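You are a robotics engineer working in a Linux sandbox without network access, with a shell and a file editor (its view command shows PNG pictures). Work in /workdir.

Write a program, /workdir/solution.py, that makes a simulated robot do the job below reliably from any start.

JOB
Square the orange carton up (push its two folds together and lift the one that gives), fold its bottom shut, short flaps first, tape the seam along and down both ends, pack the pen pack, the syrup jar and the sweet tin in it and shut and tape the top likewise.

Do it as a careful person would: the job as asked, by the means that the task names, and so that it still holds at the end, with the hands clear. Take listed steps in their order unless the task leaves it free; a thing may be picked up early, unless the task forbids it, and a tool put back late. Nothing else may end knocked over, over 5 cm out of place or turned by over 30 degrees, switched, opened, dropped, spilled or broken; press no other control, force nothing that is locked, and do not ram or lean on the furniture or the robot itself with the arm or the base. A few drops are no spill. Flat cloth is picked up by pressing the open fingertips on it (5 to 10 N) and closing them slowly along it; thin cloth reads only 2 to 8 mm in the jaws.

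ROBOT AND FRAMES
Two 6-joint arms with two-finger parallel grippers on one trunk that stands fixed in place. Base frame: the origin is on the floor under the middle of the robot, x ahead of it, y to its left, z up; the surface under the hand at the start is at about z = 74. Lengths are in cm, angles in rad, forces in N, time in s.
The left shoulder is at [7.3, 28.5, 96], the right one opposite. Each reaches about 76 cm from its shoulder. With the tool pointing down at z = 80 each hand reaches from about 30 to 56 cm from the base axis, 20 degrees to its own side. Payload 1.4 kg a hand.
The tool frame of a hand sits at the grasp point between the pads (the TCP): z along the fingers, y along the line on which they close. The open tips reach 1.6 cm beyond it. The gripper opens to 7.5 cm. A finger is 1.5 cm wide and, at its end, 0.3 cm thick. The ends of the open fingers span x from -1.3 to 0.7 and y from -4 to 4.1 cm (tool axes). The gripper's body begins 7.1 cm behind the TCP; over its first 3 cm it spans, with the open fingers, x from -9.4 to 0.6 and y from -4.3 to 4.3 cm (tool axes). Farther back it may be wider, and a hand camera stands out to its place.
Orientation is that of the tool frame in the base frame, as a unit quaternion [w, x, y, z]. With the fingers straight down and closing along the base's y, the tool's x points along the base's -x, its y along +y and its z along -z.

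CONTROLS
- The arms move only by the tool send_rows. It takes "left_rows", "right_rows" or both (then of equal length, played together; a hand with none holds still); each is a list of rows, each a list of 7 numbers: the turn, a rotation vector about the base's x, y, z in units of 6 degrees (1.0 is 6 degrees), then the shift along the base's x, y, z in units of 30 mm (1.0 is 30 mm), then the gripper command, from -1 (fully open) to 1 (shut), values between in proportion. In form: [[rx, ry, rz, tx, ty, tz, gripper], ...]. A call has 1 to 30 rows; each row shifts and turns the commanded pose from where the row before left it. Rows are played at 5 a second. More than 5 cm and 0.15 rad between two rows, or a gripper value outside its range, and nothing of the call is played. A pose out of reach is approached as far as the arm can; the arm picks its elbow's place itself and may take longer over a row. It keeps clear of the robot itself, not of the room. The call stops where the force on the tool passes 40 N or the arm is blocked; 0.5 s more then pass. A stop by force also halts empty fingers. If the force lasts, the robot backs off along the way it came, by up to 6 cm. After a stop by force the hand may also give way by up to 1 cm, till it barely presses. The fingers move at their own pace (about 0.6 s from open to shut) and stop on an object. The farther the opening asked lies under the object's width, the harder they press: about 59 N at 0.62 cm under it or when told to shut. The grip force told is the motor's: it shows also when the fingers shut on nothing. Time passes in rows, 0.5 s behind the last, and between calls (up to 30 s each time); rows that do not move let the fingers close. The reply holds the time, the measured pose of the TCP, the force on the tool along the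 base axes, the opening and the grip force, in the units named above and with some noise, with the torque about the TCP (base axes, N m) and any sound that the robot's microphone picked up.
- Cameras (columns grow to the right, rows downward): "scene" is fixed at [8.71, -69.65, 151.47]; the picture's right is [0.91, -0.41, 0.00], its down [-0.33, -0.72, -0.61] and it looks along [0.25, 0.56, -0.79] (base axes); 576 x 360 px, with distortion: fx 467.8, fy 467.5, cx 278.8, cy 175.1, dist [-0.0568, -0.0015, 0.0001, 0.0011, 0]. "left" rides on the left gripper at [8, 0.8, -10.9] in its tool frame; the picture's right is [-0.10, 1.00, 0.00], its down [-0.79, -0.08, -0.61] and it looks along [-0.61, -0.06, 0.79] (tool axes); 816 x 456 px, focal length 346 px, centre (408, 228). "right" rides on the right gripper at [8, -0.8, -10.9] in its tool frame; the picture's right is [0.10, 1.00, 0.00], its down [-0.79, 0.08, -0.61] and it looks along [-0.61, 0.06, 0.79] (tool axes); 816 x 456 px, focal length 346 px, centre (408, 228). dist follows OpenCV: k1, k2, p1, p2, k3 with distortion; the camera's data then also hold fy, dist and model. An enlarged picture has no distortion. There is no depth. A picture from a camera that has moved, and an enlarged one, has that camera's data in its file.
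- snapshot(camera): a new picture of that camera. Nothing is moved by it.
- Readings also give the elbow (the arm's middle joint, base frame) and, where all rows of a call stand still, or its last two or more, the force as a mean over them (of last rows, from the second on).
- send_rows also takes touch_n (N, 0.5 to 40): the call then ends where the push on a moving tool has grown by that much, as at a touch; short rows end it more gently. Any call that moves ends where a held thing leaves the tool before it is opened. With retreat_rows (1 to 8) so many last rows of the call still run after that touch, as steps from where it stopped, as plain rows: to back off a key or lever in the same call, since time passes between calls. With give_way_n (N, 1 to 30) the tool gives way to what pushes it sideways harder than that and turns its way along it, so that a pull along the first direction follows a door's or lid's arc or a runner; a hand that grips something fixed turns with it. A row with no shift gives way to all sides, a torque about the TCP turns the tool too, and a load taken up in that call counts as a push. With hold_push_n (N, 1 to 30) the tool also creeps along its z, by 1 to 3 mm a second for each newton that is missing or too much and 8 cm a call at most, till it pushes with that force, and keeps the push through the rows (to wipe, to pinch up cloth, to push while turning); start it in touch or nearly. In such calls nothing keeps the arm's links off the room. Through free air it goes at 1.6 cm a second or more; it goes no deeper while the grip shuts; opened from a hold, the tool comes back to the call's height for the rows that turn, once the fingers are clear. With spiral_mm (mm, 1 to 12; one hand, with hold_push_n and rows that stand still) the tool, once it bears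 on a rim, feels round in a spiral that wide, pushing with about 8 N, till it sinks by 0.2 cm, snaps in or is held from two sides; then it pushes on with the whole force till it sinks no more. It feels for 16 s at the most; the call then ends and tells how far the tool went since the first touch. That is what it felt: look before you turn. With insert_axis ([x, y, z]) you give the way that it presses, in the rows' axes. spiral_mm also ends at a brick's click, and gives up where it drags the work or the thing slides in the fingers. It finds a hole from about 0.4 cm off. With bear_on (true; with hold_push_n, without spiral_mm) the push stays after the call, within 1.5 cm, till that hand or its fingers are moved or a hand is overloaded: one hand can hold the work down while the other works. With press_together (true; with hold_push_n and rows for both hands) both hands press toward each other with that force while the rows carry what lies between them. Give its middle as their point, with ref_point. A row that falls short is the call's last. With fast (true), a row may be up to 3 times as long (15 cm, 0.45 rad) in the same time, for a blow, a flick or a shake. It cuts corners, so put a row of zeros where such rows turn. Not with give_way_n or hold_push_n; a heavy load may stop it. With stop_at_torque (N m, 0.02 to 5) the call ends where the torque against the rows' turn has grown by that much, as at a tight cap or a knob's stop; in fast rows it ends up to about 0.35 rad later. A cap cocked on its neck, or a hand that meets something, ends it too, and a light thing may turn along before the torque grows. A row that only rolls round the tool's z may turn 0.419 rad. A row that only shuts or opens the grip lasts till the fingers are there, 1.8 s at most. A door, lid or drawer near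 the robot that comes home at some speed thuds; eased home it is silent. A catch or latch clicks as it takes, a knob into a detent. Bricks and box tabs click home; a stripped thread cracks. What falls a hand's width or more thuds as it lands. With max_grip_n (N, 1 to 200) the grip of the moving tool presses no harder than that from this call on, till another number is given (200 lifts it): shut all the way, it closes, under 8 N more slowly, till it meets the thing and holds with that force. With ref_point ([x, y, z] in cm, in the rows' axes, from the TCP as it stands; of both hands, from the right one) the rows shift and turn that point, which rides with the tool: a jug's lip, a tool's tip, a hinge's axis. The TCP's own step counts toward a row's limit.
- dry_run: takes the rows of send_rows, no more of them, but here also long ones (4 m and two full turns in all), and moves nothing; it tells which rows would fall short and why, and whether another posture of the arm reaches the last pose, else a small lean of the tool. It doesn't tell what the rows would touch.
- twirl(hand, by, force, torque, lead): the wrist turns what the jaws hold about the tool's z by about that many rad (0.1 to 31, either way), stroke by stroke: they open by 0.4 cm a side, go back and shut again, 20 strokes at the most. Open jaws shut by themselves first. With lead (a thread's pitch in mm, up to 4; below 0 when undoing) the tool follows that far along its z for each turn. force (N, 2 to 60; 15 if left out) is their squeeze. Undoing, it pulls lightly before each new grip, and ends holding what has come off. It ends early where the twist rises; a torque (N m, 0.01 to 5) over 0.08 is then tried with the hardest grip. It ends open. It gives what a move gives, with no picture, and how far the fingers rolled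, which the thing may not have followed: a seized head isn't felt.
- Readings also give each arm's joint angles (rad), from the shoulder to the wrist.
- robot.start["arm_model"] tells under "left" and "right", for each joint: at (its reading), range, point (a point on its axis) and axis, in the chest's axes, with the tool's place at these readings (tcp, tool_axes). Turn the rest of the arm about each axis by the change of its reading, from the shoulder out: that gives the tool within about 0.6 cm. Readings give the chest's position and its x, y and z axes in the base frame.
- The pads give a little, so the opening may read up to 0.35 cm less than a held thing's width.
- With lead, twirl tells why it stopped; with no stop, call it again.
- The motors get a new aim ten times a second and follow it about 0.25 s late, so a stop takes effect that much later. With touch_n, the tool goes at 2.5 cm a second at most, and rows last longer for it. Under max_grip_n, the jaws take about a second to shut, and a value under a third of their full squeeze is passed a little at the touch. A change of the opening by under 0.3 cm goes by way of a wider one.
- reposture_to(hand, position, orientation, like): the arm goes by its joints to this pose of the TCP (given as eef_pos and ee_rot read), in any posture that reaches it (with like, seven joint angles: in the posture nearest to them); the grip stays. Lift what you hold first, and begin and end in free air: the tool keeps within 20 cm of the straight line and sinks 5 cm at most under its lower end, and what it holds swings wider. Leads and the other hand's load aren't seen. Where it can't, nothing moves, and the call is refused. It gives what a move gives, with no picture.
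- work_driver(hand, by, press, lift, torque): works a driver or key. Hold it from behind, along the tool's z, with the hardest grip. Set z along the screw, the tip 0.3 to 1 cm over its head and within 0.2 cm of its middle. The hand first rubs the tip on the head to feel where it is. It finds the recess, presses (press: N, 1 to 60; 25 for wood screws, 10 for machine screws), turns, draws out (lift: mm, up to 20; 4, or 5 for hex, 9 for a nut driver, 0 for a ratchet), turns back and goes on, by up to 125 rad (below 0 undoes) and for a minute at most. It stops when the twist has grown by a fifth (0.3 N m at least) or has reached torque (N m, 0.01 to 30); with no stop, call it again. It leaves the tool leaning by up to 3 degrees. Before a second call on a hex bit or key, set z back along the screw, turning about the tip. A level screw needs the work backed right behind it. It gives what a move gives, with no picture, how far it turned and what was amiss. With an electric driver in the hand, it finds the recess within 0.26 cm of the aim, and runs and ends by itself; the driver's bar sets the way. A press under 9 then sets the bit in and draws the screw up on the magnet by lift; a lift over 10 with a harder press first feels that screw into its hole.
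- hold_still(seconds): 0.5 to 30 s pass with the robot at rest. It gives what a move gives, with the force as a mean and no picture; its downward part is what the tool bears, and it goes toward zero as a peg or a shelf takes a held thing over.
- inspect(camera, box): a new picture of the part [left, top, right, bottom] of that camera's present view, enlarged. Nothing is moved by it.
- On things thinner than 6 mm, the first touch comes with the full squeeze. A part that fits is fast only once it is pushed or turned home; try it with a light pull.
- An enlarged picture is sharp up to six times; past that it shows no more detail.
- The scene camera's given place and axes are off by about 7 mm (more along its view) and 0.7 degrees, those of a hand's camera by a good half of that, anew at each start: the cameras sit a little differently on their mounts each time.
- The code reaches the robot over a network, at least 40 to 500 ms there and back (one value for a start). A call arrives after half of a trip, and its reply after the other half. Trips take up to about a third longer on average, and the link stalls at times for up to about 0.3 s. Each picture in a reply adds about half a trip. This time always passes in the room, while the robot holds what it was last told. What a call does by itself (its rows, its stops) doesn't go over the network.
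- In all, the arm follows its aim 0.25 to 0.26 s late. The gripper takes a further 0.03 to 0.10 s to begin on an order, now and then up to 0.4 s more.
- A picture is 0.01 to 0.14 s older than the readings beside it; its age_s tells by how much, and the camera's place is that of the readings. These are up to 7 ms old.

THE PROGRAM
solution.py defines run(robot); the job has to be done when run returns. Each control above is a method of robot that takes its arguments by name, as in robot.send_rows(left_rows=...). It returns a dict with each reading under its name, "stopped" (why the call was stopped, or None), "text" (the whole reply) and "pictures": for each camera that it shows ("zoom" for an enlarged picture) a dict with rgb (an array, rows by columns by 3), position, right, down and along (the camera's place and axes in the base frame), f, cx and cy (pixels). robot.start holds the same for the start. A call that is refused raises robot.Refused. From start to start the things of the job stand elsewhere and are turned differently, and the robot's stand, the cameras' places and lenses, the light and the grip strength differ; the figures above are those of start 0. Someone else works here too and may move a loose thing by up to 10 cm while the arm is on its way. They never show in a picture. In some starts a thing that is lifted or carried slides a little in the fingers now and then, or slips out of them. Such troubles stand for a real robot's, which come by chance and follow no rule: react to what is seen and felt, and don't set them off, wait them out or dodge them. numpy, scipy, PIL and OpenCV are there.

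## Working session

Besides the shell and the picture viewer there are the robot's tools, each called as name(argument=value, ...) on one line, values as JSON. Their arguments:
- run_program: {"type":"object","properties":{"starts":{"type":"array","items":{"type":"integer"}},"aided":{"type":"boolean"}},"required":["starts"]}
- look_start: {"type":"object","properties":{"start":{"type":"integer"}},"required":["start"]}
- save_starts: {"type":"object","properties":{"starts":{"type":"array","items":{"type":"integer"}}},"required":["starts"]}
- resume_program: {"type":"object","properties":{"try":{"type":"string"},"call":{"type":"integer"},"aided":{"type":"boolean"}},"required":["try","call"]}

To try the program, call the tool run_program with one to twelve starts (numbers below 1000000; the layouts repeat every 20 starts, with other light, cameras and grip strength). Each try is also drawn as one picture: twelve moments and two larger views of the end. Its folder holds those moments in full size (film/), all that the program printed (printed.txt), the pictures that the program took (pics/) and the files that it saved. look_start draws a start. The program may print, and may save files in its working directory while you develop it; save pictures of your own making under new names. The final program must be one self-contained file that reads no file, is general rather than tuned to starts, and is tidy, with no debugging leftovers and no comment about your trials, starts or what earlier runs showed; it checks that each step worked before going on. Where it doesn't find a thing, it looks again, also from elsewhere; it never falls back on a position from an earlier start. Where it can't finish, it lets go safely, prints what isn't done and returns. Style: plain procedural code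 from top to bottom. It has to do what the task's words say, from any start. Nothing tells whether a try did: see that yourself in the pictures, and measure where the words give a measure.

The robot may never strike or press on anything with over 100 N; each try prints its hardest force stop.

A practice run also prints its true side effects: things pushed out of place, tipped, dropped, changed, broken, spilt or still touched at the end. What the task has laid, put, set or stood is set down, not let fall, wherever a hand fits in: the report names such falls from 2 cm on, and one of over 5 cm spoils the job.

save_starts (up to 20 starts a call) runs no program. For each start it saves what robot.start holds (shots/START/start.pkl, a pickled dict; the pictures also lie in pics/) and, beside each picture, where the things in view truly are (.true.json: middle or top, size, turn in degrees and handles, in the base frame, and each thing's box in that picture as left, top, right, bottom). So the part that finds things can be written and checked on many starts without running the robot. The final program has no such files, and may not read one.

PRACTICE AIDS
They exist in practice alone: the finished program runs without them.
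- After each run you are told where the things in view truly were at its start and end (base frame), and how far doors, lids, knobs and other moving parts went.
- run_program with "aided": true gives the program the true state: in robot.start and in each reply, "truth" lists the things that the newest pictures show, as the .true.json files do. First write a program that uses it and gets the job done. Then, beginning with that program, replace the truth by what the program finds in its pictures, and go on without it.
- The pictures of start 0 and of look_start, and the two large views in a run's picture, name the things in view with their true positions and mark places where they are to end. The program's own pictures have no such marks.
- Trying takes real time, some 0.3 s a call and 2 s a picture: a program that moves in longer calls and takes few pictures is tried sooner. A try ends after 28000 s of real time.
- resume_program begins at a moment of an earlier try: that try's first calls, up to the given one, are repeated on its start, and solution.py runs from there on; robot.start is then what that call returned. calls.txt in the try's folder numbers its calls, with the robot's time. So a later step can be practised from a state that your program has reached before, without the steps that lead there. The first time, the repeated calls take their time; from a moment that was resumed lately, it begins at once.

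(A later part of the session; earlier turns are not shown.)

```bash
cd /workdir && sed -n 1,380p src/3_job.py
```

```text
# ---------------------------------------------------------------- picking things up

def outline(name, place, yaw):
    """Balls that cover a loose thing lying at a place."""
    if name == GUN:
        balls = [(x, 0, 0, 2) for x in (-8, -4, 0)] + [(*GUN_ROLL, 6), (16, -2, 0, 3), (*GUN_ROLLER, 3)]
        return placed(np.array(balls, float), (place + Z * GUN_LEVEL, turn(Z, yaw)))
    length, width, height = GOODS[name]
    balls = [(x * (length - width) / 2, 0, height - 2, width / 2 + 0.3) for x in (-1, 0, 1)]
    return placed(np.array(balls), (place + Z * TABLE, turn(Z, yaw)))


def neighbours(name):
    return np.vstack([np.zeros((0, 4))] + [outline(other, *things[other]) for other in things if other != name])


def grip_pose(name, place, yaw, lean, roll=0):
    """The pose that grips a thing on the table across the heading yaw, leant forwards by lean and sideways by roll."""
    axes = turn(heading(yaw), roll) @ slant(yaw, lean, yaw)
    if name == GUN:
        return place + Z * GUN_LEVEL, axes
    height = max(GOODS[name][2] - 1.4, 1.3) + 1.2 * abs(sin(roll))
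    return place + Z * (TABLE + height) - axes[:, 2] * 1.0, axes


def grip_merit(hand, name, pose):
    """Above 0 if the hand can come down to this pose and clears the robot and the other things; more is better, up to 1."""
    reach = min(leeway(hand, pose), leeway(hand, shifted(pose, Z * 7))) * 6
    if reach < 0:
        return reach - 3
    balls = hand_balls(pose, OPEN)
    return min(1, reach, ball_gaps(balls, neighbours(name)).min() + 0.3, 2 * box_gaps(balls, vec(0, 0, 82), vec(15, 45, 10)).min() - 4.6)


def grip_yaws(hand, name, place, yaw):
    """The headings across which a thing can be gripped."""
    if name in (GUN, "pen pack"):
        return [yaw, yaw + 180]
    return bearing(place - shoulder(hand)) + vec(*sorted(range(-100, 101, 10), key=abs))


def best_grip(hand, name, place, yaw, lean, roll=0):
    """The merit and the heading of the best grip at this lean."""
    merits = [(grip_merit(hand, name, grip_pose(name, place, way, lean, roll)), way) for way in grip_yaws(hand, name, place, yaw)]
    return max(merits, key=lambda pair: pair[0])


def take(hand, name, choose):
    """Grips a thing where it is seen from close by; choose(place, yaw) gives the pose that grips it."""
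    for _ in range(5):
        pose = choose(*things[name])
        travel({hand: shifted(pose, Z * 6.5)}, gaps={hand: OPEN})
        place, yaw = things[name]
        if not look_closely(hand, name):
            find(name)
        elif np.linalg.norm(things[name][0] - place) < 1.2 and abs(wrap(things[name][1] - yaw, 180)) < 12:
            break
    else:
        raise Trouble(f"the {name} is not where it was seen")
    swivel = turn(Z, wrap(things[name][1] - yaw, 180))
    pose = things[name][0] + swivel @ (pose[0] - place), swivel @ pose[1]
    move({hand: shifted(pose, Z * 3.5)}, {hand: shifted(pose, Z * 1.5)}, pace=1.5)
    lag = np.clip(state["pose"][hand][0] - measured(hand)[0], -0.6, 0.6)
    move({hand: shifted(pose, lag)}, pace=1)
    set_fingers(hand, 0, 200 if name == GUN else 30)
    print("grip", name, opening(hand))
    if not 1.7 < opening(hand) < (2.8 if name == GUN else 6):
        raise Trouble(f"the fingers missed the {name}")
    if name == GUN:
        state.setdefault("gun home", things[GUN])
    balls, state["origin"] = outline(name, *things[name]), (name, pose)
    state["load"][hand] = np.c_[(balls[:, :3] - pose[0]) @ pose[1], balls[:, 3]]
    return pose


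def let_go(hand, gap=OPEN):
    set_fingers(hand, gap)
    state["load"][hand] = np.zeros((0, 4))


def carrying(hand, name, pose):
    """A step to a pose that allows for the weight of the gun, if that is what the hand holds."""
    if name != GUN:
        return {hand: pose}
    return {hand: loaded(hand, pose, (Z * GUN_WEIGHT, placed(state["load"][hand], pose)[2:5, :3].mean(axis=0)))}


def lower(hand, name, pose):
    """Sets a held thing down on the table, lets it go and lifts the hand."""
    travel(carrying(hand, name, shifted(pose, Z * 6)))
    move(carrying(hand, name, shifted(pose, Z)), {hand: shifted(pose, Z * -0.5)}, pace=1)
    let_go(hand)
    move({hand: shifted(pose, Z * 7)})


def shift_grip(hand, name, place, yaw, goal):
    """The merit of the best way to move a thing to goal, and the poses in which it is picked up and set down."""
    best = (-99, None, None)
    for roll, lean in itertools.product((0, 6, -6, 12, -12), sorted(range(-42, 50, 7), key=abs)):
        ease = 1 - abs(lean) / 150 - abs(roll) / 20
        if ease <= best[0]:
            continue
        if name == GUN:
            ways = [(yaw + flip, goal[1] + flip) for flip in (0, 180)]
        else:
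            ways = [(best_grip(hand, name, place, yaw, lean, roll)[1], best_grip(hand, name, *goal, lean)[1])]
        for here, there in ways:
            poses = grip_pose(name, place, here, lean, roll), grip_pose(name, goal[0], there, lean)
            merit = min(grip_merit(hand, name, pose) for pose in poses)
            best = max(best, (min(merit, merit * ease), *poses), key=lambda choice: choice[0])
    return best


def shift(hand, name, goal):
    """Picks a thing up and sets it down at goal, a (place, yaw)."""
    poses = []

    def choose(place, yaw):
        poses[:] = shift_grip(hand, name, place, yaw, goal)[1:]
        return poses[0]

    pose = take(hand, name, choose)
    move(carrying(hand, name, pose), carrying(hand, name, shifted(pose, Z * 6)))
    lower(hand, name, poses[1])
    things[name] = goal


def drag(touches, start, end, height):
    """Slides a flat thing over the table under the fingertips, from one (place, yaw) to another.

    touches gives for each hand how far to the left of the thing's middle it presses, and its axes.
    """
    def point(share, offset):
        place, yaw = (a + (b - a) * share for a, b in zip(start, end))
        return place + heading(yaw + 90) * offset + Z * (TABLE + height)

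    def step(share, rise, press, pull=0):
        return {hand: pushing(hand, point(share, offset) + Z * rise, axes, unit(point(1, offset) - point(0, offset) + Y * 1e-3) * pull - Z * press)[hand]
                for hand, (offset, axes) in touches.items()}

    travel(step(0, 5, 0), gaps=dict.fromkeys(touches, 1.5))
    move(step(0, 0, 0), step(0, 0, 5), pace=1)
    move(*[step(share, 0, 5, 2.5) for share in np.linspace(0, 1, 9)], step(1, 0, 3), step(1, 0, 0), step(1, 5, 0), pace=1.2)


# ---------------------------------------------------------------- making room

# For each good: how far the hand leans when it packs it, and where it goes along and across the carton.
PACKING = {"sweet tin": (40, 6.6, 3.6), "pen pack": (8.5, 1.5, -3.8), "syrup jar": (6, 0.8, 3.4)}


def parking_merit(name, place, yaw):
    """Above 0 if a good that lies here is clear of the work and of the others, and can be picked up for packing."""
    balls = outline(name, place, yaw)
    return min((box_gaps(balls, WORK_PLACE + Z * TABLE, vec(11, 8, 9), turn(Z, WORK_SEAM)).min() - 3.5) / 2,
               (box_gaps(balls, vec(37, -10, TABLE), vec(17, 18, 9)).min() - 3) / 2,
               (box_gaps(balls, vec(39, 10, TABLE), vec(6, 4, 9)).min() - 1) / 2,
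               (ball_gaps(balls, neighbours(name)).min() - 0.5) / 2,
               best_grip("left", name, place, yaw, PACKING[name][0])[0])


def parking_place(name):
    """The best free (place, yaw) on the left of the work, and its merit."""
    limit = max([20.5] + [things[good][0][1] for good in GOODS])
    yaws = (0, -30, -60) if name == "pen pack" else (0,)
    goals = [(vec(x, y, 0), yaw) for x in np.arange(27.5 + GOODS[name][0] / 2, 59, 2) for y in np.arange(limit, 12, -2) for yaw in yaws]
    merits = [parking_merit(name, *goal) - 0.005 * abs(goal[0][0] - 31 - PACKING[name][0] * 1.1) for goal in goals]
    return goals[np.argmax(merits)], max(merits)


def pull_closer(name, goal):
    """Drags a good that cannot be gripped where it lies some way towards where it can."""
    place, yaw = things[name]

    def merit(shift):
        room = min(ball_gaps(outline(name, place + shift * share, yaw), neighbours(name)).min() for share in (0.5, 1))
        return min(shift_grip("left", name, place + shift, yaw, goal)[0], 0.5) + 2 * min(room, 0) - np.linalg.norm(shift) / 100

    end = place + max((heading(way) * distance for way in range(0, 181, 30) for distance in (7, 13)), key=merit)
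    way = bearing(place - shoulder("left"))
    axes = max((slant(way, lean, way) for lean in range(10, 51, 10)), key=lambda axes: min(leeway("left", tip_at(place + Z * TABLE, axes)), 0.3))
    drag({"left": (0, axes)}, (place, yaw), (end, yaw), GOODS[name][2])
    find(*GOODS)


def park_next_good():
    """Moves one of the goods that are in the way: the one for which that is easiest."""
    choices = []
    for name in GOODS:
        if parking_merit(name, *things[name]) < 0:
            goal, merit = parking_place(name)
            choices.append((min(merit, shift_grip("left", name, *things[name], goal)[0], 0.3), name, goal))
    _, name, goal = max(choices, key=lambda choice: choice[0])
    if shift_grip("left", name, *things[name], goal)[0] < -1.5:
        pull_closer(name, goal)
    else:
        shift("left", name, goal)


def goods_parked():
    return all(parking_merit(name, *things[name]) >= 0 for name in GOODS)


def flat_in_place():
    return np.linalg.norm(carton["centre"] - FLAT_PLACE) < 2.5 and abs(carton["seam"]) < 7


def place_flat():
    """Slides the flat carton towards its place: with both hands, which can also turn it, once it is in reach of both."""
    start = (carton["centre"], carton["seam"])
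    if leeway("left", tip_at(spot(0, 11, TABLE), slant(-60, 30, 0))) > 0.2:
        drag({"left": (11, slant(-60, 30, 0)), "right": (-11, slant(60, 20, 0))}, start, (FLAT_PLACE, 0), 1.2)
    else:
        drag({"right": (0, slant(30, 10, 0))}, start, (FLAT_PLACE, carton["seam"]), 1.2)
    locate_carton()


# ---------------------------------------------------------------- squaring and turning the carton

def tool(way, lean, yaw):
    """slant() with its headings given from the carton's seam."""
    return slant(carton["seam"] + way, lean, carton["seam"] + yaw)


def square_up():
    """Pushes the left fold against the right hand, lifts it as it gives, and bends the walls over so that they spring back square."""
    across, table = heading(carton["seam"] + 90), dict.fromkeys(HANDS, TABLE)

    def stop(force, rise=0, slide=0, lean=40):
        weight = 3 + 0.4 * force if rise == 0 else 0
        return pushing("right", spot(0, slide - 19, table["right"] + rise), tool(90, lean, 0), across * 0.6 * force - Z * weight)

    def poke(out, height, force=0, weight=0):
        return pushing("left", spot(0, 18 + out, height), tool(-90, 40, 0), across * -force - Z * weight)

    def span():
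        return np.linalg.norm(fingertip("left") - fingertip("right"))

    travel({**stop(0, 4), **poke(2, TABLE + 4)}, gaps={"left": 0, "right": 0.75})
    move({**stop(0, 1), **poke(2, TABLE + 1)}, {**stop(0, -1.7), **poke(2, TABLE - 1.7)}, pace=1)
    table = {hand: fingertip(hand)[2] + 0.1 for hand in HANDS}
    height = table["left"] + 0.2
    for out in (2, 1.5, 1, 0.5, 0):
        move({**stop(0), **poke(out, height)}, pace=1)
        height += 0.8 * (table["left"] + 0.08 - fingertip("left")[2])
    move({**stop(0), **poke(-0.7, height)}, {**stop(2), **poke(-0.9, height, 2)}, pace=0.5)
    # The folds give only if they are pushed at the height of their hinges, which is where a fingertip that rests on the table meets them.
    out = (fingertip("left") - carton["centre"]) @ across - 18
    for back in (0, 0.4, 0.8, 1.2):
        move({**stop(0), **poke(out + back, table["left"], 0, 5)}, pace=0.5)
        print("down", back, fingertip("left")[2] - table["left"], span())
        if fingertip("left")[2] < table["left"] + 0.08:
            break
    out = (fingertip("left") - carton["centre"]) @ across - 18
    move(*[{**stop(force), **poke(out, table["left"], force, weight)} for force, weight in ((3, 2), (6, 1))], pace=0.5)
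    hinge, width = (fingertip("left") - carton["centre"]) @ across - 21, span()
    print("pushed", fingertip("left")[2] - table["left"], span())
    if width < 35.5:
        raise Trouble("a fingertip rode over the carton's fold")

    def fold(angle, force, slide=0, radius=21):
        point = spot(0, slide + hinge + radius * cos(angle), TABLE + 0.6 + radius * sin(angle))
        return pushing("left", point, tool(-90 + angle / 8, 40 + angle / 20, 0), unit(spot(0, slide - 19, TABLE) - point) * force)

    for most in (15, 20, 25):
        move(*[{**stop(force), **fold(angle, force)} for angle, force in ((10, 7), (10, 11), (10, most), (10, most), (20, 14), (30, 10))], pace=0.6)
        print("lifted", most, width - span(), fingertip("left")[2] - table["left"])
        if span() < width - 0.7:
            break
    else:
        move(*[{**stop(force), **fold(angle, force)} for angle, force in ((10, 6), (0, 3), (0, 0))], pace=0.6)
        raise Trouble("the folds did not give")
    if span() < 33.5:
        raise Trouble("the fold slipped off the fingertips")
    move(*[{**stop(force), **fold(angle, force)} for angle, force in ((45, 8), (60, 6), (75, 4))], {**stop(2, 2.2), **fold(75, 3)}, pace=0.8)
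    move({**stop(3, 2.2, 14, 50), **fold(75, 3, 14)}, {**stop(3, 2.2, 13.6, 55), **fold(90, 4, 14)}, {**stop(2, 2.2, 13, 55), **fold(110, 4, 14)}, pace=1)
    move(stop(0, 5, 6, 50), stop(0, 12, 0, 45))
    move(*[fold(angle, 3, 14) for angle in [122] + [137] * 15 + [125, 110, 95]], fold(80, 0, 14), fold(70, 0, 14, 24), pace=1)
    carton.update(posture="tube", centre=spot(0, hinge + 9, 0))
    locate_carton("flat", "tube")


def clamp(middle, seam, shear, roll, spread, force):
    """A step that presses the long walls between the edges of the pads: the open right hand steers, the shut left hand turns along."""
    across, aim = heading(seam + 90), max(seam, -15)
    reach = heading(seam + 90 - shear) * 7.6 + across * spread
    axes = {"left": turn(heading(aim + 90), roll / 2 - 24) @ slant(aim - 90, 58, aim - 90),
            "right": turn(Z, state["skew"]) @ turn(across, roll) @ slant(seam + 90, 58, seam + 90)}
    return {hand: loaded(hand, (middle + reach * side - axes[hand] @ vec(-0.5, 0, TIP), axes[hand]), (unit(reach) * -side * force, middle + reach * side))
            for hand, side in SIDE.items()}


def carry(posture):
    """Lifts the carton between both hands and stands it square at the work place, with a quarter turn if its posture is to change."""
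    half = {"tube": 10.85, "inverted": 13.1, "on end": 10.85, "upright": 9.5}
    turning = posture != carton["posture"]
    before = 9.5 if posture == "on end" else half[carton["posture"]]
    start, seam, shear = carton["centre"], carton["seam"], carton["shear"] * (not turning)

    def hold(share, rise, spread=0, force=6):
        angle = 90 * share * turning
        middle = start + (WORK_PLACE - start) * share + Z * (TABLE + rise + before * cos(angle) + half[posture] * sin(angle))
        return clamp(middle, seam + (WORK_SEAM - seam) * share, shear * (1 - share), angle - 32 * turning, spread, force)

    travel(hold(0, 0, 4.3, 0), gaps={"left": 0, "right": 6.5})
    move(hold(0, 0, 0.3, 0), hold(0, 0), pace=1)
    print("clamp", np.linalg.norm(fingertip("left") - fingertip("right")))
    if abs(np.linalg.norm(fingertip("left") - fingertip("right")) - 15.5) > 1.7:
        raise Trouble("the hands did not close on the carton")
    move(*[hold(share, 2.5) for share in np.linspace(0, 1, 11 if turning else 5)], pace=1.2)
    print("held", np.linalg.norm(fingertip("left") - fingertip("right")))
    move(hold(1, -0.4), hold(1, -0.4, 0.3, 0), hold(1, 0, 4.3, 0), pace=0.8)
    candidates = {carton["posture"], posture}
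    carton.update(posture=posture, centre=WORK_PLACE, seam=WORK_SEAM, shear=0)
    if turning and posture == "upright":
        carton.update(dict.fromkeys(WALLS, 0))
    locate_carton(*candidates)
    if not turning:
        state["skew"] = np.clip(state["skew"] + 0.7 * (WORK_SEAM - carton["seam"]), -8, 8)


def in_place():
    return np.linalg.norm(carton["centre"] - WORK_PLACE) < 2.5 and abs(carton["seam"] - WORK_SEAM) < 8 and abs(carton["shear"] - 1) < 7


# ---------------------------------------------------------------- folding the flaps

# For each flap: the hand that folds it, and that hand's attitudes, as tool() takes them, while the flap stands and once it lies.
FOLDING = {"near": ("left", vec(-50, 24, -90), vec(-65, 22, -90)), "far": ("right", vec(82, 50, 78), vec(88, 29, 88)),
           "left": ("left", vec(-55, 48, 10), vec(-55, 48, 10)), "right": ("right", vec(90, 42, 90), vec(90, 42, 90))}
# For each flap: where the other hand steadies the carton meanwhile (along, across, over the rim), from where it comes, and its attitude.
STEADYING = {"near": (vec(10.6, 0, 4.6), vec(0, 0, 5.5), (90, 48, 90)), "far": (vec(-6, 8.4, 4.5), vec(0, 0, 5.5), (-15, 32, 0)),
             "left": (vec(0, -8.2, -1.8), vec(0, -3.5, 0), (90, 42, 90)), "right": (vec(0, 8.2, -1.8), vec(0, 3.5, 0), (-55, 48, 10))}
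SHORT_FLAPS = ("near", "far")


def flap_point(wall, angle, radius):
    """A point on the middle line of a flap that is folded in by an angle, and the way in which it folds on."""
    way, distance, drop = WALLS[wall]
    out = heading(carton["seam"] + way)
    return spot(0, 0, RIM[carton["posture"]] + drop + radius * cos(angle)) + out * (distance - radius * sin(angle)), -out * cos(angle) - Z * sin(angle)


def on_flap(wall, angle, radius, force=0):
    """A step that puts the fingers on the outside of a flap. Fingers that lean along the far flap meet its edge beside their tips."""
    hand, standing, lying = FOLDING[wall]
    point, inward = flap_point(wall, angle, radius)
    share = np.clip(angle / 50, 0, 1)
    aside = heading(carton["seam"] + 90) * (2.5 - 2 * share) * (wall == "far")
    axes = tool(*standing + (lying - standing) * share)
    return {hand: loaded(hand, tip_at(point + aside + axes[:, 1] * OPEN / 2 * (wall == "near"), axes), (inward * force, point))}


def steadying(wall, push=0, twist=0, away=0):
    """A step in which the other hand bears the push on a flap: it grips a standing flap, or leans on the wall opposite."""
    hand = other(FOLDING[wall][0])
    place, approach, attitude = STEADYING[wall]
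    point = spot(*place + approach * away + Z * RIM[carton["posture"]])
    hinge, inward = flap_point(wall, 0, 0)
    return {hand: loaded(hand, tip_at(point, turn(Z, twist) @ tool(*attitude)), (inward * -push, hinge if wall in SHORT_FLAPS else point))}


def fold_flap(wall):
    """Folds a flap flat, from where it springs half way back. The push follows the flap, and grows only while the flap lags.

    A short flap binds between the long ones unless the carton is square, so the carton is worked to and fro when it does.
    """
    hand = FOLDING[wall][0]
    hinge, inward = flap_point(wall, 0, 0)
    move(on_flap(wall, -35, 6.3), {**steadying(wall), **on_flap(wall, -8, 5)})
    angle, radius, force, twist = -8, 5, 1, 0
    for _ in range(26):
        move({**steadying(wall, force * cos(angle), twist), **on_flap(wall, angle + 11, radius, force)}, pace=1)
        tip = fingertip(hand) - hinge - inward * OPEN / 2 * (wall == "near")
        gain = bearing((tip[2], tip @ inward)) - angle
        angle, radius = angle + gain, np.clip(radius + 0.6 * (5 - np.hypot(tip[2], tip @ inward)), 3.5, 6.2)
        force = np.clip(force + 0.2 * (11 - gain), 0, 10)
        twist = -np.copysign(min(abs(twist) + 3, 9), twist) if wall in SHORT_FLAPS and gain < 4 and angle > 30 else twist / 2
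        DEV.setdefault("fold", []).append(f"{angle:.0f}/{force:.0f}" + "t" * int(abs(twist) > 2))
        if angle > 78 + 4 * (wall in SHORT_FLAPS):
```

```bash
cd /workdir && sed -n 380,702p src/3_job.py
```

```text
        if angle > 78 + 4 * (wall in SHORT_FLAPS):
            break
    print("folded", *DEV.pop("fold"))
    move({**steadying(wall), **on_flap(wall, angle / 2, 5.5)}, on_flap(wall, angle / 2 - 22, 6), on_flap(wall, angle / 2 - 22, 10.5))
    if angle < 70:
        raise Trouble(f"the {wall} flap stuck")
    carton[wall] = 48


def crease(wall):
    """Pinches a short flap against the inside of its wall, so that it springs back no farther than flat."""
    hand = FOLDING[wall][0]
    end, side = (1 if wall == "far" else -1), SIDE[hand]
    along, across = heading(carton["seam"]), heading(carton["seam"] + 90)
    hinge = spot(10.6 * end, 2 * side, RIM[carton["posture"]] - 0.35)

    def inner_finger(inward, rise, force=0, gap=OPEN):
        lean = 1.6 * max(rise - 1, 0)
        axes = turn(across, -10 if wall == "far" else 3 - lean) @ tool(-90 * side, 22 + lean, -90 * side)
        point = hinge - along * end * inward + Z * rise
        return {hand: loaded(hand, tip_at(point + axes[:, 1] * side * end * gap / 2, axes), (Z * -force, point))}

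    travel(inner_finger(3.5, 9.5), gaps={hand: OPEN})
    move(*[inner_finger(*at) for at in ((3.5, 5.5), (3.8, 3.3, 1), (4.5, 1.8, 4), (4.7, 0, 5), (4.4, -2, 5), (4, -3.2, 5))], pace=1)
    gaps = list(np.linspace(OPEN, 0.6, 12)) + [0.6] * 4
    try:
        move(*[inner_finger(min(gap - 0.3, 4), -3.2, 3, gap) for gap in gaps], gaps={hand: gaps}, max_grip_n=25)
    except Trouble as trouble:
        if "left the tool" not in str(trouble):
            raise
        move(*[inner_finger(0.3, -3.2, 3, 0.6)] * 6, gaps={hand: 0.6})
    pinched, squeeze = opening(hand), state["reply"][hand + "_gripper_force"]
    print("pinched", pinched, state["reply"][hand + "_gripper_force"])
    gaps = np.linspace(1, OPEN, 7)
    move(*[inner_finger(min(gap - 0.3, 3.8), -2.7, 1, gap) for gap in gaps], gaps={hand: gaps}, max_grip_n=200)
    move(inner_finger(4.5, 0), inner_finger(4.5, 3), inner_finger(4, 9.5))
    if not (0.65 < pinched < 2.6 and squeeze > 1.2):
        raise Trouble(f"the fingers did not pinch the {wall} flap")
    carton[wall] = 90


def shut_flap(wall):
    hand = FOLDING[wall][0]
    helper = other(hand)
    travel({**steadying(wall, away=1), **on_flap(wall, -19, 11)}, gaps={hand: OPEN * (wall in ("right", "near")), helper: OPEN * (wall != "right")})
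    if wall in SHORT_FLAPS:
        move(steadying(wall))
        set_fingers(helper, 0, 45)
        print("hold", opening(helper))
    fold_flap(wall)
    if wall in SHORT_FLAPS:
        crease(wall)
        move(*[steadying(wall, twist=twist) for twist in (5, -5, 0)], pace=1)
        set_fingers(helper, OPEN)
    move(steadying(wall, away=1))
    locate_carton()


# ---------------------------------------------------------------- taping

# Where the gun is laid so that the right hand can grip it either way round.
GUN_STAND = (vec(35, -50, 0), 50)
GUN_GRIP = turn(Y, -15) @ down(180)


def taping_grip(place, yaw):
    return place + Z * GUN_LEVEL, turn(Z, yaw) @ GUN_GRIP


def roller(along, rise, tilt, push=0, press=0):
    """A step that holds the gun's roller over the seam, its handle tilted towards the robot; it pushes along the seam and presses down."""
    axes = turn(Z, carton["seam"]) @ turn(Y, -tilt) @ np.column_stack([-Z, X, -Y])
    point = spot(*state["trim"] + (along, 0, RIM[carton["posture"]] + 0.45 + rise))
    grip = point - axes @ state["roller"]
    force = heading(carton["seam"]) * push - Z * press
    return {"right": loaded("right", (grip, axes @ GUN_GRIP), (Z * GUN_WEIGHT, grip + axes @ GUN_MASS), (force, point))}


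def roller_now():
    """Where the readings put the roller: along the seam, across it and over the carton's top."""
    position, axes = measured("right")
    return (position + axes @ GUN_GRIP.T @ state["roller"] - spot(0, 0, RIM[carton["posture"]] + 0.45)) @ turn(Z, carton["seam"])


def roll(along, rise, tilt, push=0, press=0, pace=1.0):
    """Moves the roller, and trims the steps that follow: back over the seam, and to where it meets the surface that it bears on."""
    move(roller(along, rise, tilt, push, press), pace=pace)
    miss, trim = roller_now() - (along, 0, rise), state["trim"]
    DEV.setdefault("roll", []).append(f"{miss[1]:.1f}")
    trim[:] = np.clip((miss[0] if abs(push) > 3 else trim[0], trim[1] - 0.6 * miss[1], miss[2] if press > 3 else trim[2]), -2.5, 2.5)


def hold_long_flaps():
    top = RIM[carton["posture"]]
    profile = ((7, 0, 7.5), (5, 0, 7.5), (4, 2, 7.5), (3.5, 5, 6.8), (3, 8, 6.2), (2, 10, 5.5), (1, 12, 5), (0.3, 14, 5), (0.3, 18, 5))
    travel({"left": tip_at(spot(-5, 0, top + 9.5), tool(0, 36, 0))}, gaps={"left": OPEN})
    move(*[pushing("left", spot(-5, 0, top + rise), tool(0, 30, 0), Z * -force) for rise, force, _ in profile],
         gaps={"left": [gap for _, _, gap in profile]})
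    if abs(fingertip("left")[2] - top - 0.4) > 1.2:
        raise Trouble("the long flaps do not lie flat")


def tape():
    """Holds the long flaps shut and rolls one strip up the far wall, along the seam and down the near wall."""
    top = RIM[carton["posture"]] + 0.45
    pose = take("right", GUN, taping_grip)
    state.update(roller=GUN_ROLLER, trim=np.zeros(3))
    hold_long_flaps()
    move(carrying("right", GUN, pose), carrying("right", GUN, shifted(pose, Z * 10)))
    travel(roller(15, 5, 8))
    roll(13, 2, 8)
    state["roller"] = GUN_ROLLER - Z * (roller_offset(aligned(look("left"))) - roller_now()[1])
    print("roller", state["roller"][2], DEV["share"])
    state["heard"] = ""
    for along, rise, push in ((14.5, 1, 0), (14.5, -5.5, 0), (11.7, -5.5, 0), (11.7, -5.5, -6.5), (11.7, -5.5, -6.5), (11.7, -3, -6.5), (11.7, -0.9, -6.5)):
        roll(along, rise, 8, push, pace=0.6 if push else 1.2)
    far_rips = state["heard"].count("rip")
    print("far wall", far_rips, state["trim"])
    move(roller(11.7, -0.7, 8, -1), roller(11.9, 2.9, 8), roller(9.2, 2.9, 8), pace=1)
    for along, press in ((9.2, 0), (9.2, 6), (9.2, 6), (6, 6)):
        roll(along, 0.8, 8, 0, press, pace=0.6)
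    print("top", state["heard"].count("rip"), state["trim"])
    move(*[{"left": tip_at(spot(along, across, top + rise), tool(0, 30, 0))} for along, across, rise in ((-5, 0, 0), (-5.5, 1, 2), (-7, 8, 2.5))])
    move(*[pushing("left", spot(1, across, top + rise), tool(-60, 50, 15), Z * -force) for across, rise, force in ((8, 3, 0), (5.7, 1.5, 0), (5.7, 0, 0), (5.7, 0, 18))],
         gaps={"left": 0})
    for along, tilt in ((2.5, 9), (-1, 11), (-5, 15), (-9.4, 20)):
        roll(along, 0.8, tilt, -0.5, 6, pace=0.8)
    print("top end", state["heard"].count("rip"), state["trim"])
    move(roller(-9.4, 0.8, 20, 0, 2), roller(-9.4, 1, 48, 0, 1), roller(-10, 2.2, 48), roller(-13, 2, 48), pace=1.5)
    for along, rise, push in ((-13, -1.3, 0), (-11.2, -1.3, 0), (-11.2, -1.3, 6), (-11.2, -1.3, 6), (-11.2, -3.5, 6), (-11.2, -6.3, 6)):
        roll(along, rise, 48, push, pace=0.6 if push else 1.2)
    print("near end", state["heard"].count("rip"), state["trim"], *DEV.pop("roll"))
    move(roller(-11.2, -6.3, 48), roller(-14.5, -6, 35), roller(-17, -5, 15), roller(-17, 8, 12))
    state["far rips"] = max(state["far rips"], far_rips)
    move({"left": tip_at(spot(1, 5.7, top), tool(-60, 50, 15))}, {"left": tip_at(spot(1, 11, top + 4), tool(-60, 50, 15))})
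    travel({"left": (vec(32, 27, 102), slant(0, 25, 0))})
    lower("right", GUN, taping_grip(*GUN_STAND))
    things[GUN] = GUN_STAND
    carton.update(left=90, right=90)
    check_seam()


def check_seam():
    """Notes whether the seam is taped. No camera sees the far wall; there the tape is heard as it rips off the roll."""
    bare = bare_stretches(locate_carton())
    state["taped"] = state["far rips"] >= 2 and not len(bare) and min(carton["left"], carton["right"]) > 75


# ---------------------------------------------------------------- packing

def pack(name):
    lean, along, across = PACKING[name]
    pose = take("left", name, lambda place, yaw: grip_pose(name, place, best_grip("left", name, place, yaw, lean)[1], lean))
    move({"left": shifted(pose, Z * 7)})

    def inside(rise, along=along, lean=lean, across=0):
        return {"left": shifted(grip_pose(name, spot(along, across, 0), carton["seam"], lean, 2 * across), Z * (0.7 + rise))}

    # The hand with its camera is nearly as long as the carton: the good goes in first, then the hand moves forward to let the camera in.
    way_in = [inside(22, along / 2 + 1, 28), inside(14.5, along / 2 + 1, 16 + lean / 3), inside(13.5, along + 0.5, 12 + lean / 2),
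              inside(10.5, along + 0.7), inside(6), inside(3.5, across=across)]
    travel(way_in[0])
    move(*way_in[1:], pace=1.5)
    move(inside(-0.5, across=across), pace=0.8)
    let_go("left", GOODS[name][1] + 1)
    move(*way_in[:0:-1], gaps={"left": [state["gap"]["left"]] * 3 + [OPEN] * 2})
    things[name] = spot(along, across, 0), carton["seam"]
    look_closely("left", name)
    move(way_in[0])
    look_closely("left", name)
    del things[name]


# ---------------------------------------------------------------- the job

def back_off():
    """Sets down what the hands hold and draws them back from whatever they touch."""
    for hand in HANDS:
        if len(state["load"][hand]) and opening(hand) > 1.7:
            continue
        position, axes = measured(hand)
        let_go(hand, max(opening(hand), 3))
        for away in (Z * 3 - axes[:, 2] * 4, Z * 3, axes[:, 2] * -3):
            if position[2] < 102 and leeway(hand, (position + away, axes)) > 0:
                move({hand: (position + away, axes)})
                break
    for hand in HANDS:
        if len(state["load"][hand]):
            lower(hand, *state["origin"])


def attempt(what, step, done, review, tries=5):
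    """Repeats a step until done() holds; after trouble the hands back off and review() finds things anew."""
    troubled = False
    for _ in range(tries):
        try:
            if troubled:
                back_off()
                review()
                troubled = False
            if not done():
                step()
            if done():
                return
        except Trouble as trouble:
            print(f"Trouble while trying to {what}: {trouble}.")
            troubled = True
    raise Defeat(f"several tries to {what} failed")


def put_in_place():
    attempt("stand the carton at the work place", lambda: carry(carton["posture"]), in_place, locate_carton)


def make_room():
    attempt("move the goods aside", park_next_good, goods_parked, lambda: find(*GOODS), tries=9)


def erect():
    def square():
        attempt("slide the flat carton into place", place_flat, flat_in_place, locate_carton, tries=5)
        square_up()

    locate_carton()
    attempt("square the carton up", square, lambda: carton["posture"] == "tube", lambda: locate_carton("flat", "tube"))


def turn_to(posture):
    before = carton["posture"]
    attempt("turn the carton", lambda: carry(posture), lambda: carton["posture"] == posture, lambda: locate_carton(before, posture))


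def fold_flaps():
    def step():
        put_in_place()
        shut_flap(wall)

    for wall in FOLDING:
        attempt(f"fold the {wall} flap", step, lambda: carton[wall] > (80 if wall in SHORT_FLAPS else 30), locate_carton)


def gun_at(place, yaw):
    return np.linalg.norm(things[GUN][0] - place) < 2.5 and abs(wrap(things[GUN][1] - yaw)) < 10


def lay_gun(goal):
    def step():
        direct = shift_grip("right", GUN, *things[GUN], goal)[0] > 0
        shift("right", GUN, goal if direct else GUN_STAND)
        look_closely("right", GUN)

    attempt("move the tape gun", step, lambda: gun_at(*goal), lambda: find(GUN))


def tape_seam():
    def step():
        put_in_place()
        lay_gun(GUN_STAND)
        tape()

    def review():
        find(GUN)
        check_seam()

    state.update({"taped": False, "far rips": 0})
    attempt("tape the seam", step, lambda: state["taped"], review)


def pack_goods():
    def step():
        if parking_merit(name, *things[name]) < -0.5:
            shift("left", name, parking_place(name)[0])
        put_in_place()
        pack(name)
        locate_carton()

    def review():
        find(name)
        locate_carton()

    for name in PACKING:
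        attempt(f"pack the {name}", step, lambda: name not in things, review)


def survey():
    locate_carton()
    find(*GOODS, GUN)


STAGES = (("find the things", survey),
          ("move the goods aside", make_room),
          ("square the carton up", erect),
          ("stand it bottom up", lambda: turn_to("inverted")),
          ("fold its bottom shut", fold_flaps),
          ("tape its bottom", tape_seam),
          ("tip it on end", lambda: turn_to("on end")),
          ("stand it upright", lambda: turn_to("upright")),
          ("pack the goods", pack_goods),
          ("fold its top shut", fold_flaps),
          ("tape its top", tape_seam),
          ("put the tape gun back", lambda: lay_gun(state["gun home"])))



def begin(robot):
    state.update(robot=robot, reply=robot.start, heard="", skew=0, adrift=set(), gap=dict.fromkeys(HANDS, OPEN),
                 load=dict.fromkeys(HANDS, np.zeros((0, 4))), error=dict.fromkeys(HANDS, np.zeros(6)), brightest=dict.fromkeys(HANDS, 0))
    state["pose"] = {hand: measured(hand) for hand in HANDS}
    carton.update(dict.fromkeys(WALLS, 0), posture="flat", centre=FLAT_PLACE, seam=0, shear=0)


def run(robot):
    begin(robot)
    for k, (_, stage) in enumerate(STAGES):
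        try:
            stage()
        except (Trouble, Defeat) as reason:
            print(f"Stopped because {reason}. Not done: {', '.join(what for what, _ in STAGES[k:])}.")
            with suppress(Trouble):
                back_off()
            break
    with suppress(Trouble):
        settle(WATCH)
```

```bash
cd /workdir && cat dev/harness.py dev/watch.py dev/vt.py dev/vcarton.py dev/vthings.py dev/ed.py mk lg sheet
```

```text
# ================================================================ development harness
import time, base64, pickle, builtins, traceback
np.set_printoptions(precision=1, suppress=True, linewidth=200)
DEV = {'n': 0, 'truth': {}, 'seen': set(), 'log': [], 'looks': [], 'marks': {}}
def print(*a):
    open('log.txt', 'a').write('%d ' % DEV['n'] + ' '.join(str(np.round(x, 2)) if isinstance(x, float) else str(x) for x in a) + '\n')
def _note(r):
    if r.get('truth'):
        DEV['seen'] = set()
        for t in r['truth']:
            n = t['name'].replace('orange carton ', '').replace('red ', ''); DEV['truth'][n] = t; DEV['seen'].add(n)
_call = call
def call(control, **a):
    DEV['n'] += 1
    r = _call(control, **a); _note(r)
    DEV['log'].append({'n': DEV['n'], 'control': control, 'by': [f.name for f in traceback.extract_stack()[-7:-1]], **{k: v for k, v in r.items() if k not in ('pictures', 'text')}})
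    odd = {k: v for k, v in r.items() if v and not k.startswith(('left_', 'right_', 'time', 'chest', 'text', 'pictures', 'truth', 'stops so', 'left joints', 'right joints')) and not (k == 'heard' and set(v.split(', ')) <= {'rip'})}
    if odd: print('  !', DEV['log'][-1]['by'][-4:], str(odd)[:230])
    return r
def truth_carton():
    T = DEV['truth']; p = carton['posture']; a = vec(*T['orange carton']['centre']); yaw = T['orange carton']['yaw']; out = {}
    P = lambda n: vec(*T[n]['centre'])
    if p == 'flat':
        return {'centre': (a + heading(yaw) * 7.5) * (1, 1, 0), 'seam': wrap(yaw + 90), **({'wall': T['left wall']['now'], 'tilt': T['orange carton'].get('tilt', 0), 'base': str(P('right wall'))} if DEV.get('film') else {})}
    c = (a + P('back wall')) / 2 if {'orange carton', 'back wall'} <= DEV['fresh'] else (P('left wall') + P('right wall')) / 2
    if p in ('tube', 'on end'):
        seam = wrap(yaw + 90, 180)
        if p == 'on end': c = c - heading(seam) * 3.5
    else:
        seam = wrap(yaw, 180); k = ' bottom flap' if p == 'inverted' else ' top flap'
        out = {w: T[n + k]['now'] for w, n in zip(('left', 'right', 'far', 'near'), ('front', 'back') + (('left', 'right') if p == 'inverted' else ('right', 'left')))}
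    return {'centre': c * (1, 1, 0), 'seam': seam, 'shear': (T['back wall']['now'] - 90) * (-1 if p in ('tube', 'upright') else 1), **out}
def show(c): return f"{c.get('posture', '')[:3]} {c['centre'][:2]} " + ' '.join(f"{k[:2]}{round(float(c[k]))}" for k in ('seam', 'shear', 'wall', 'tilt', *WALLS) if k in c and round(float(c[k])))
def mark(name):
    DEV['marks'][name] = pickle.dumps({'state': {k: v for k, v in state.items() if k not in ('robot', 'reply')}, 'carton': carton, 'things': things, 'n': DEV['n'], 'truth': DEV['truth'],
        'reply': {k: v for k, v in state['reply'].items() if k.startswith(('left_', 'right_'))}})
    print('==', name, '%ds' % state['reply'].get('time_s', 0), time.strftime('%T'))
def run(robot):
    try:
        if RESUME:
            d = pickle.loads(base64.b64decode(RESUME)); state.update(d['state'], robot=robot, reply=d['reply']); carton.update(d['carton']); things.update(d['things']); DEV.update(n=d['n'], truth=d['truth'])
        else:
            _note(robot.start); begin(robot); state['scene'] = {k: v for k, v in robot.start['pictures']['scene'].items() if k != 'rgb'}
        experiment()
    except Exception as e:
        print('EXC', repr(e), [f'{f.name}:{f.lineno}' for f in traceback.extract_tb(e.__traceback__)][1:])
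    finally:
        pickle.dump({k: DEV[k] for k in ('log', 'looks', 'marks')}, open('log.pkl', 'wb'))
_move = move
def peek(tag='', size=42, cam=None):
    c = state['scene']; p = carton['centre'] + Z * 88; q = np.array([c['right'], c['down'], c['along']]) @ (p - c['position']); u, v = q[:2] / q[2] * c['f'] + [c['cx'], c['cy']]; w = min(180, size * c['f'] / q[2] / 2)
    u = np.clip(u, w * 1.6, 576 - w * 1.6); v = np.clip(v, w, 360 - w)
    call('inspect', camera='scene', box=[int(u - w * 1.6), int(v - w), int(u + w * 1.6), int(v + w)]); DEV['fresh'] = DEV['seen']
    print(tag, show(truth_carton()), *[f"{h[0]} {(fingertip(h) - spot(0, 0, RIM.get(carton['posture'], 74))) @ turn(Z, carton['seam'])} F{vec(*state['reply'][h + '_ft_force']) @ turn(Z, carton['seam'])}" for h in HANDS])
    if cam: call('snapshot', camera=cam)
def move(*steps, gaps=None, **k):
    if not DEV.get('film') or traceback.extract_stack()[-2].name == 'travel': return _move(*steps, gaps=gaps, **k)
    for i, s in enumerate(steps):
        _move(s, gaps={h: np.broadcast_to(g, len(steps))[i] for h, g in (gaps or {}).items()}, **k); peek(cam=DEV.get('cam'))
def steps(a=0, b=99):
    for k, (what, f) in list(enumerate(STAGES))[a:b + 1]:
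        mark(str(k)); f()
    mark('end')
_look, _mc, _mt = look, match_carton, match_thing
def look(hand):
    v = _look(hand); DEV['fresh'] = DEV['seen'] | DEV.get('last', set()); DEV['last'] = DEV['seen']
    pic = {**{k: v[k] for k in ('position', 'right', 'down', 'along', 'f', 'cx', 'cy')}, 'rgb': cv2.imencode('.png', v['rgb'])[1]}
    DEV['looks'].append(dict(kind=traceback.extract_stack()[-2].name, n=DEV['n'], pic=pic, carton=dict(carton), things=dict(things), truth=dict(DEV['truth']), seen=set(DEV['seen']), error=dict(state['error']), pose={h: measured(h) for h in HANDS}, gap={h: opening(h) for h in HANDS}, hand=hand))
    return v
def match_carton(views, postures):
    ok = _mc(views, postures); s = ''
    if DEV['truth']:
        try:
            t = truth_carton(); DEV['looks'][-1]['true'] = {**carton, **t}
            s = f"E{((carton['centre'] - t['centre']) @ turn(Z, t['seam']))[:2]} {carton['seam'] - t['seam']:.0f} {carton['shear'] - t.get('shear', carton['shear']):.0f}" + ''.join(f" {w[0]}{t[w]:.0f}" for w in ('near', 'far') if t.get(w, 0) > 5 and t['left'] < 20)
        except KeyError: pass
    print(show(carton) if ok else 'NO CARTON', DEV['share'], s); return ok
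def match_thing(view, name, least):
    ok = _mt(view, name, least); s = ''; DEV['looks'][-1]['name'] = name
    if ok and name in DEV['truth']:
        t = DEV['truth'][name]; c = vec(*t['centre'][:2], 0) + turn(Z, t['yaw']) @ vec(-5.5, -2, 0) * (name == GUN); s = f"E{np.linalg.norm(things[name][0] - c):.1f}"
    print(name[-3:] if name != 'pen pack' else 'pen', *(['%.0f,%.0f' % tuple(things[name][0][:2]) + (',%.0f' % things[name][1]) * (MODELS[name][2] > 10)] if ok else ['NOT']), DEV['share'][1:], s); return ok
import sys,os,time;sys.path.insert(0,'/workdir')
exec(open('/workdir/src/1_arm.py').read())
exec(open('/workdir/src/2_see.py').read())
from looks import *
np.set_printoptions(precision=1,suppress=True,linewidth=200)
def reset(): state.update(error={h:np.zeros(6) for h in HANDS},brightest=dict.fromkeys(HANDS,0))
reset();DEV={}
def V(l): return make_view(l['hand'],{**{k:np.array(v) for k,v in l['pic'].items()},'rgb':img(l)},l['pose'][l['hand']],l['gap'][l['hand']])
def draw(v):
    im=v['rgb'].copy()
    for p,m in zip(*v.get('drawn',((),()))): cv2.circle(im,tuple(np.int32(p.round()).tolist()),2,(0,255,0) if abs(m)<2.5 else (0,0,255),-1)
    return im
def pairs(run):
    L=load(run)['looks'];return [(L[i-1],l) for i,l in enumerate(L) if 'true' in l]
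def true_thing(l,name):
    t=l['truth'][name];c=vec(*t['centre'][:2],0)
    return (c+turn(Z,t['yaw'])@vec(-5.5,-2,0),t['yaw']) if name==GUN else (c,t['yaw'] if name=='pen pack' else 0)
RUNS=[]
for d in sorted(glob.glob('/workdir/runs/*/log.pkl')):
    r=d.split('/')[-2]
    if int(r[:3])>=56 and os.path.getsize(d)>1e6: RUNS.append(r)
from vt import *
from multiprocessing import Pool
DEV['bias']=float(sys.argv[1])
def one(r):
  R=[];reset()
  for l in load(r)['looks'][:8]: V(l)
  for k,(a,b) in enumerate(pairs(r)):
    t=b['true'];p=t['posture']
    carton.clear();carton.update(dict.fromkeys(WALLS,0),shear=0);carton.update(t)
    if int(r[:3])<73 and p in('tube','upright'): carton['shear']*=-1
    _,s,v,e=fit([V(a),V(b)],'orange',carton_shape(p),carton_values(),vec(5,5,15,10,20,20))
    R.append((p=='flat',np.r_[s*10,v-carton_values()]))
  return [np.median([x[1] for x in R if x[0]==f],0) for f in(1,0)]
rs=[r for r in RUNS if r[:3] in sys.argv[2:] or r=='068_start1']
R=np.array(Pool(2).map(one,rs));np.set_printoptions(precision=2)
print('flat',R[:,0,:4].mean(0),R[:,0,1:4].std(0));print('old',R[:7,1].mean(0),R[:7,1,1:5].std(0));print('new',R[7:,1].mean(0),R[7:,1,1:5].std(0))
from vt import *
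from multiprocessing import Pool
def one(r):
  L=load(r)['looks'];R=[];reset()
  carton.update(dict.fromkeys(WALLS,0),centre=FLAT_PLACE,seam=0,shear=0)
  match_carton([V(L[0]),V(L[1])],['flat'])
  for i,l in enumerate(L):
    if l['kind']!='close' and i>5: continue
    v=V(l) if i>5 else aligned(V(l))
    for n in MODELS:
      if (n==GUN)!=(l['hand']=='right') or n not in l['truth'] or l.get('name',n)!=n: continue
      things.clear()
      if i>5: things[n]=(l['things'][n][0]+(.7,-.7,0),l['things'][n][1]+3)
      ok=match_thing(v,n,.01);s=float(DEV['share']);p=things.get(n,(0,0));pl,yaw=true_thing(l,n)
      R.append((r,i,l['kind'],n,n in l['seen'],s,np.linalg.norm(p[0]-pl),wrap(p[1]-yaw,MODELS[n][2])))
  return R
R=sum(Pool(2).map(one,[r for r in RUNS if r[:3]=='062' or r in('068_start1',)]),[]);pickle.dump(R,open('/tmp/R.pkl','wb'))
for n in MODELS:
  for k in('close','survey'):
    A=[x for x in R if x[3]==n and x[2]==k]
    print(n,k,' '.join('%d/%.1f'%(x[5]*100,x[6])+('/%d'%x[7] if MODELS[n][2]>10 and abs(x[7])>4 else '')+('(%s#%d)'%(x[0][9:],x[1]) if x[5]>.6 and x[6]>2.5 else '') for x in sorted(A,key=lambda x:x[5])))
class F:
    def __init__(s,p): s.p='/workdir/'+p; s.s=open(s.p).read()
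    def rep(s,a,b):
        assert s.s.count(a)==1,(s.s.count(a),a); s.s=s.s.replace(a,b); s.w()
    def cut(s,a,b,new):
        i=s.s.index(a);j=s.s.index(b,i) if b else len(s.s);s.s=s.s[:i]+new+s.s[j:]; s.w()
    def w(s): open(s.p,'w').write(s.s)
arm,see,job,truth,harness=F('src/1_arm.py'),F('src/2_see.py'),F('src/3_job.py'),F('dev/truth.py'),F('dev/harness.py')
#!/usr/bin/env python3
# mk [rundir mark]: experiment() from stdin -> solution.py
import sys,glob,pickle,base64,ast,os
res=''
if len(sys.argv)>2:
    m=pickle.load(open(glob.glob('/workdir/runs/%s*/log.pkl'%sys.argv[1])[0],'rb'))['marks'][sys.argv[2]]
    res=base64.b64encode(m).decode();print('resume at call',pickle.loads(m)['n'])
fs=sorted(glob.glob('/workdir/src/*.py'))+['/workdir/dev/harness.py']+['/workdir/dev/watch.py']
s=''.join(open(f).read() for f in fs)+'\nRESUME=%r\n'%res+sys.stdin.read()
ast.parse(s);open('/workdir/solution.py','w').write(s)
#!/bin/bash
# lg run keep-regex [from-call] [to-call]
cd /workdir; n=${1:-$(ls runs | sort -n | tail -1 | cut -d_ -f1)}
for d in runs/${n}*; do echo "#### ${d#runs/}"; awk -v a=${3:-0} -v b=${4:-99999} '$1>=a && $1<=b' $d/log.txt | grep -E "==|EXC|${2:-Trouble}" | sed "s/'//g; s/  */ /g; s/\[ /[/g; s/Trouble while trying to/T:/; s/(the readings.*//; s/; the commanded pose.*//; s/ [0-9]*s ..:..:..//; s/^\([0-9]*\) == \(.*\)/#\2@\1/; s/ the / /g" | tr '\n' '|'; echo; tail -n 4 $d/printed.txt; done; date
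#!/usr/bin/env python3
import sys,glob,os
from PIL import Image,ImageDraw
# sheet [run-prefix|-] [cols] [from] [to] [scale] [filter] ; filter 'film' = film frames
a=sys.argv[1:]+[None]*6
d=sorted(glob.glob('/workdir/runs/*'))
d=d[-1] if a[0] in(None,'-') else [x for x in d if os.path.basename(x).startswith(a[0])][0]
cols=int(a[1] or 3);fs=sorted(glob.glob(d+'/film/*')) if a[5]=='film' else [f for f in sorted(glob.glob(d+'/pics/*.png')) if not os.path.basename(f).startswith('000') and (a[5] or '') in os.path.basename(f)]
fs=fs[int(a[2] or 0):int(a[3] or 999)];sc=float(a[4] or 1);w,h=int(576*sc),int((360 if a[5] in('film','zoom','scene') else 322)*sc)
W=Image.new('RGB',(w*cols,h*((len(fs)+cols-1)//cols)))
for k,f in enumerate(fs):
    i=Image.open(f).convert('RGB');i=i.resize((w,int(i.height*w/i.width)),Image.LANCZOS);ImageDraw.Draw(i).text((3,3),os.path.basename(f)[:-4],fill=(0,255,255));W.paste(i,(k%cols*w,k//cols*h))
W.save('/workdir/v/a.png');print(d,len(fs))
```

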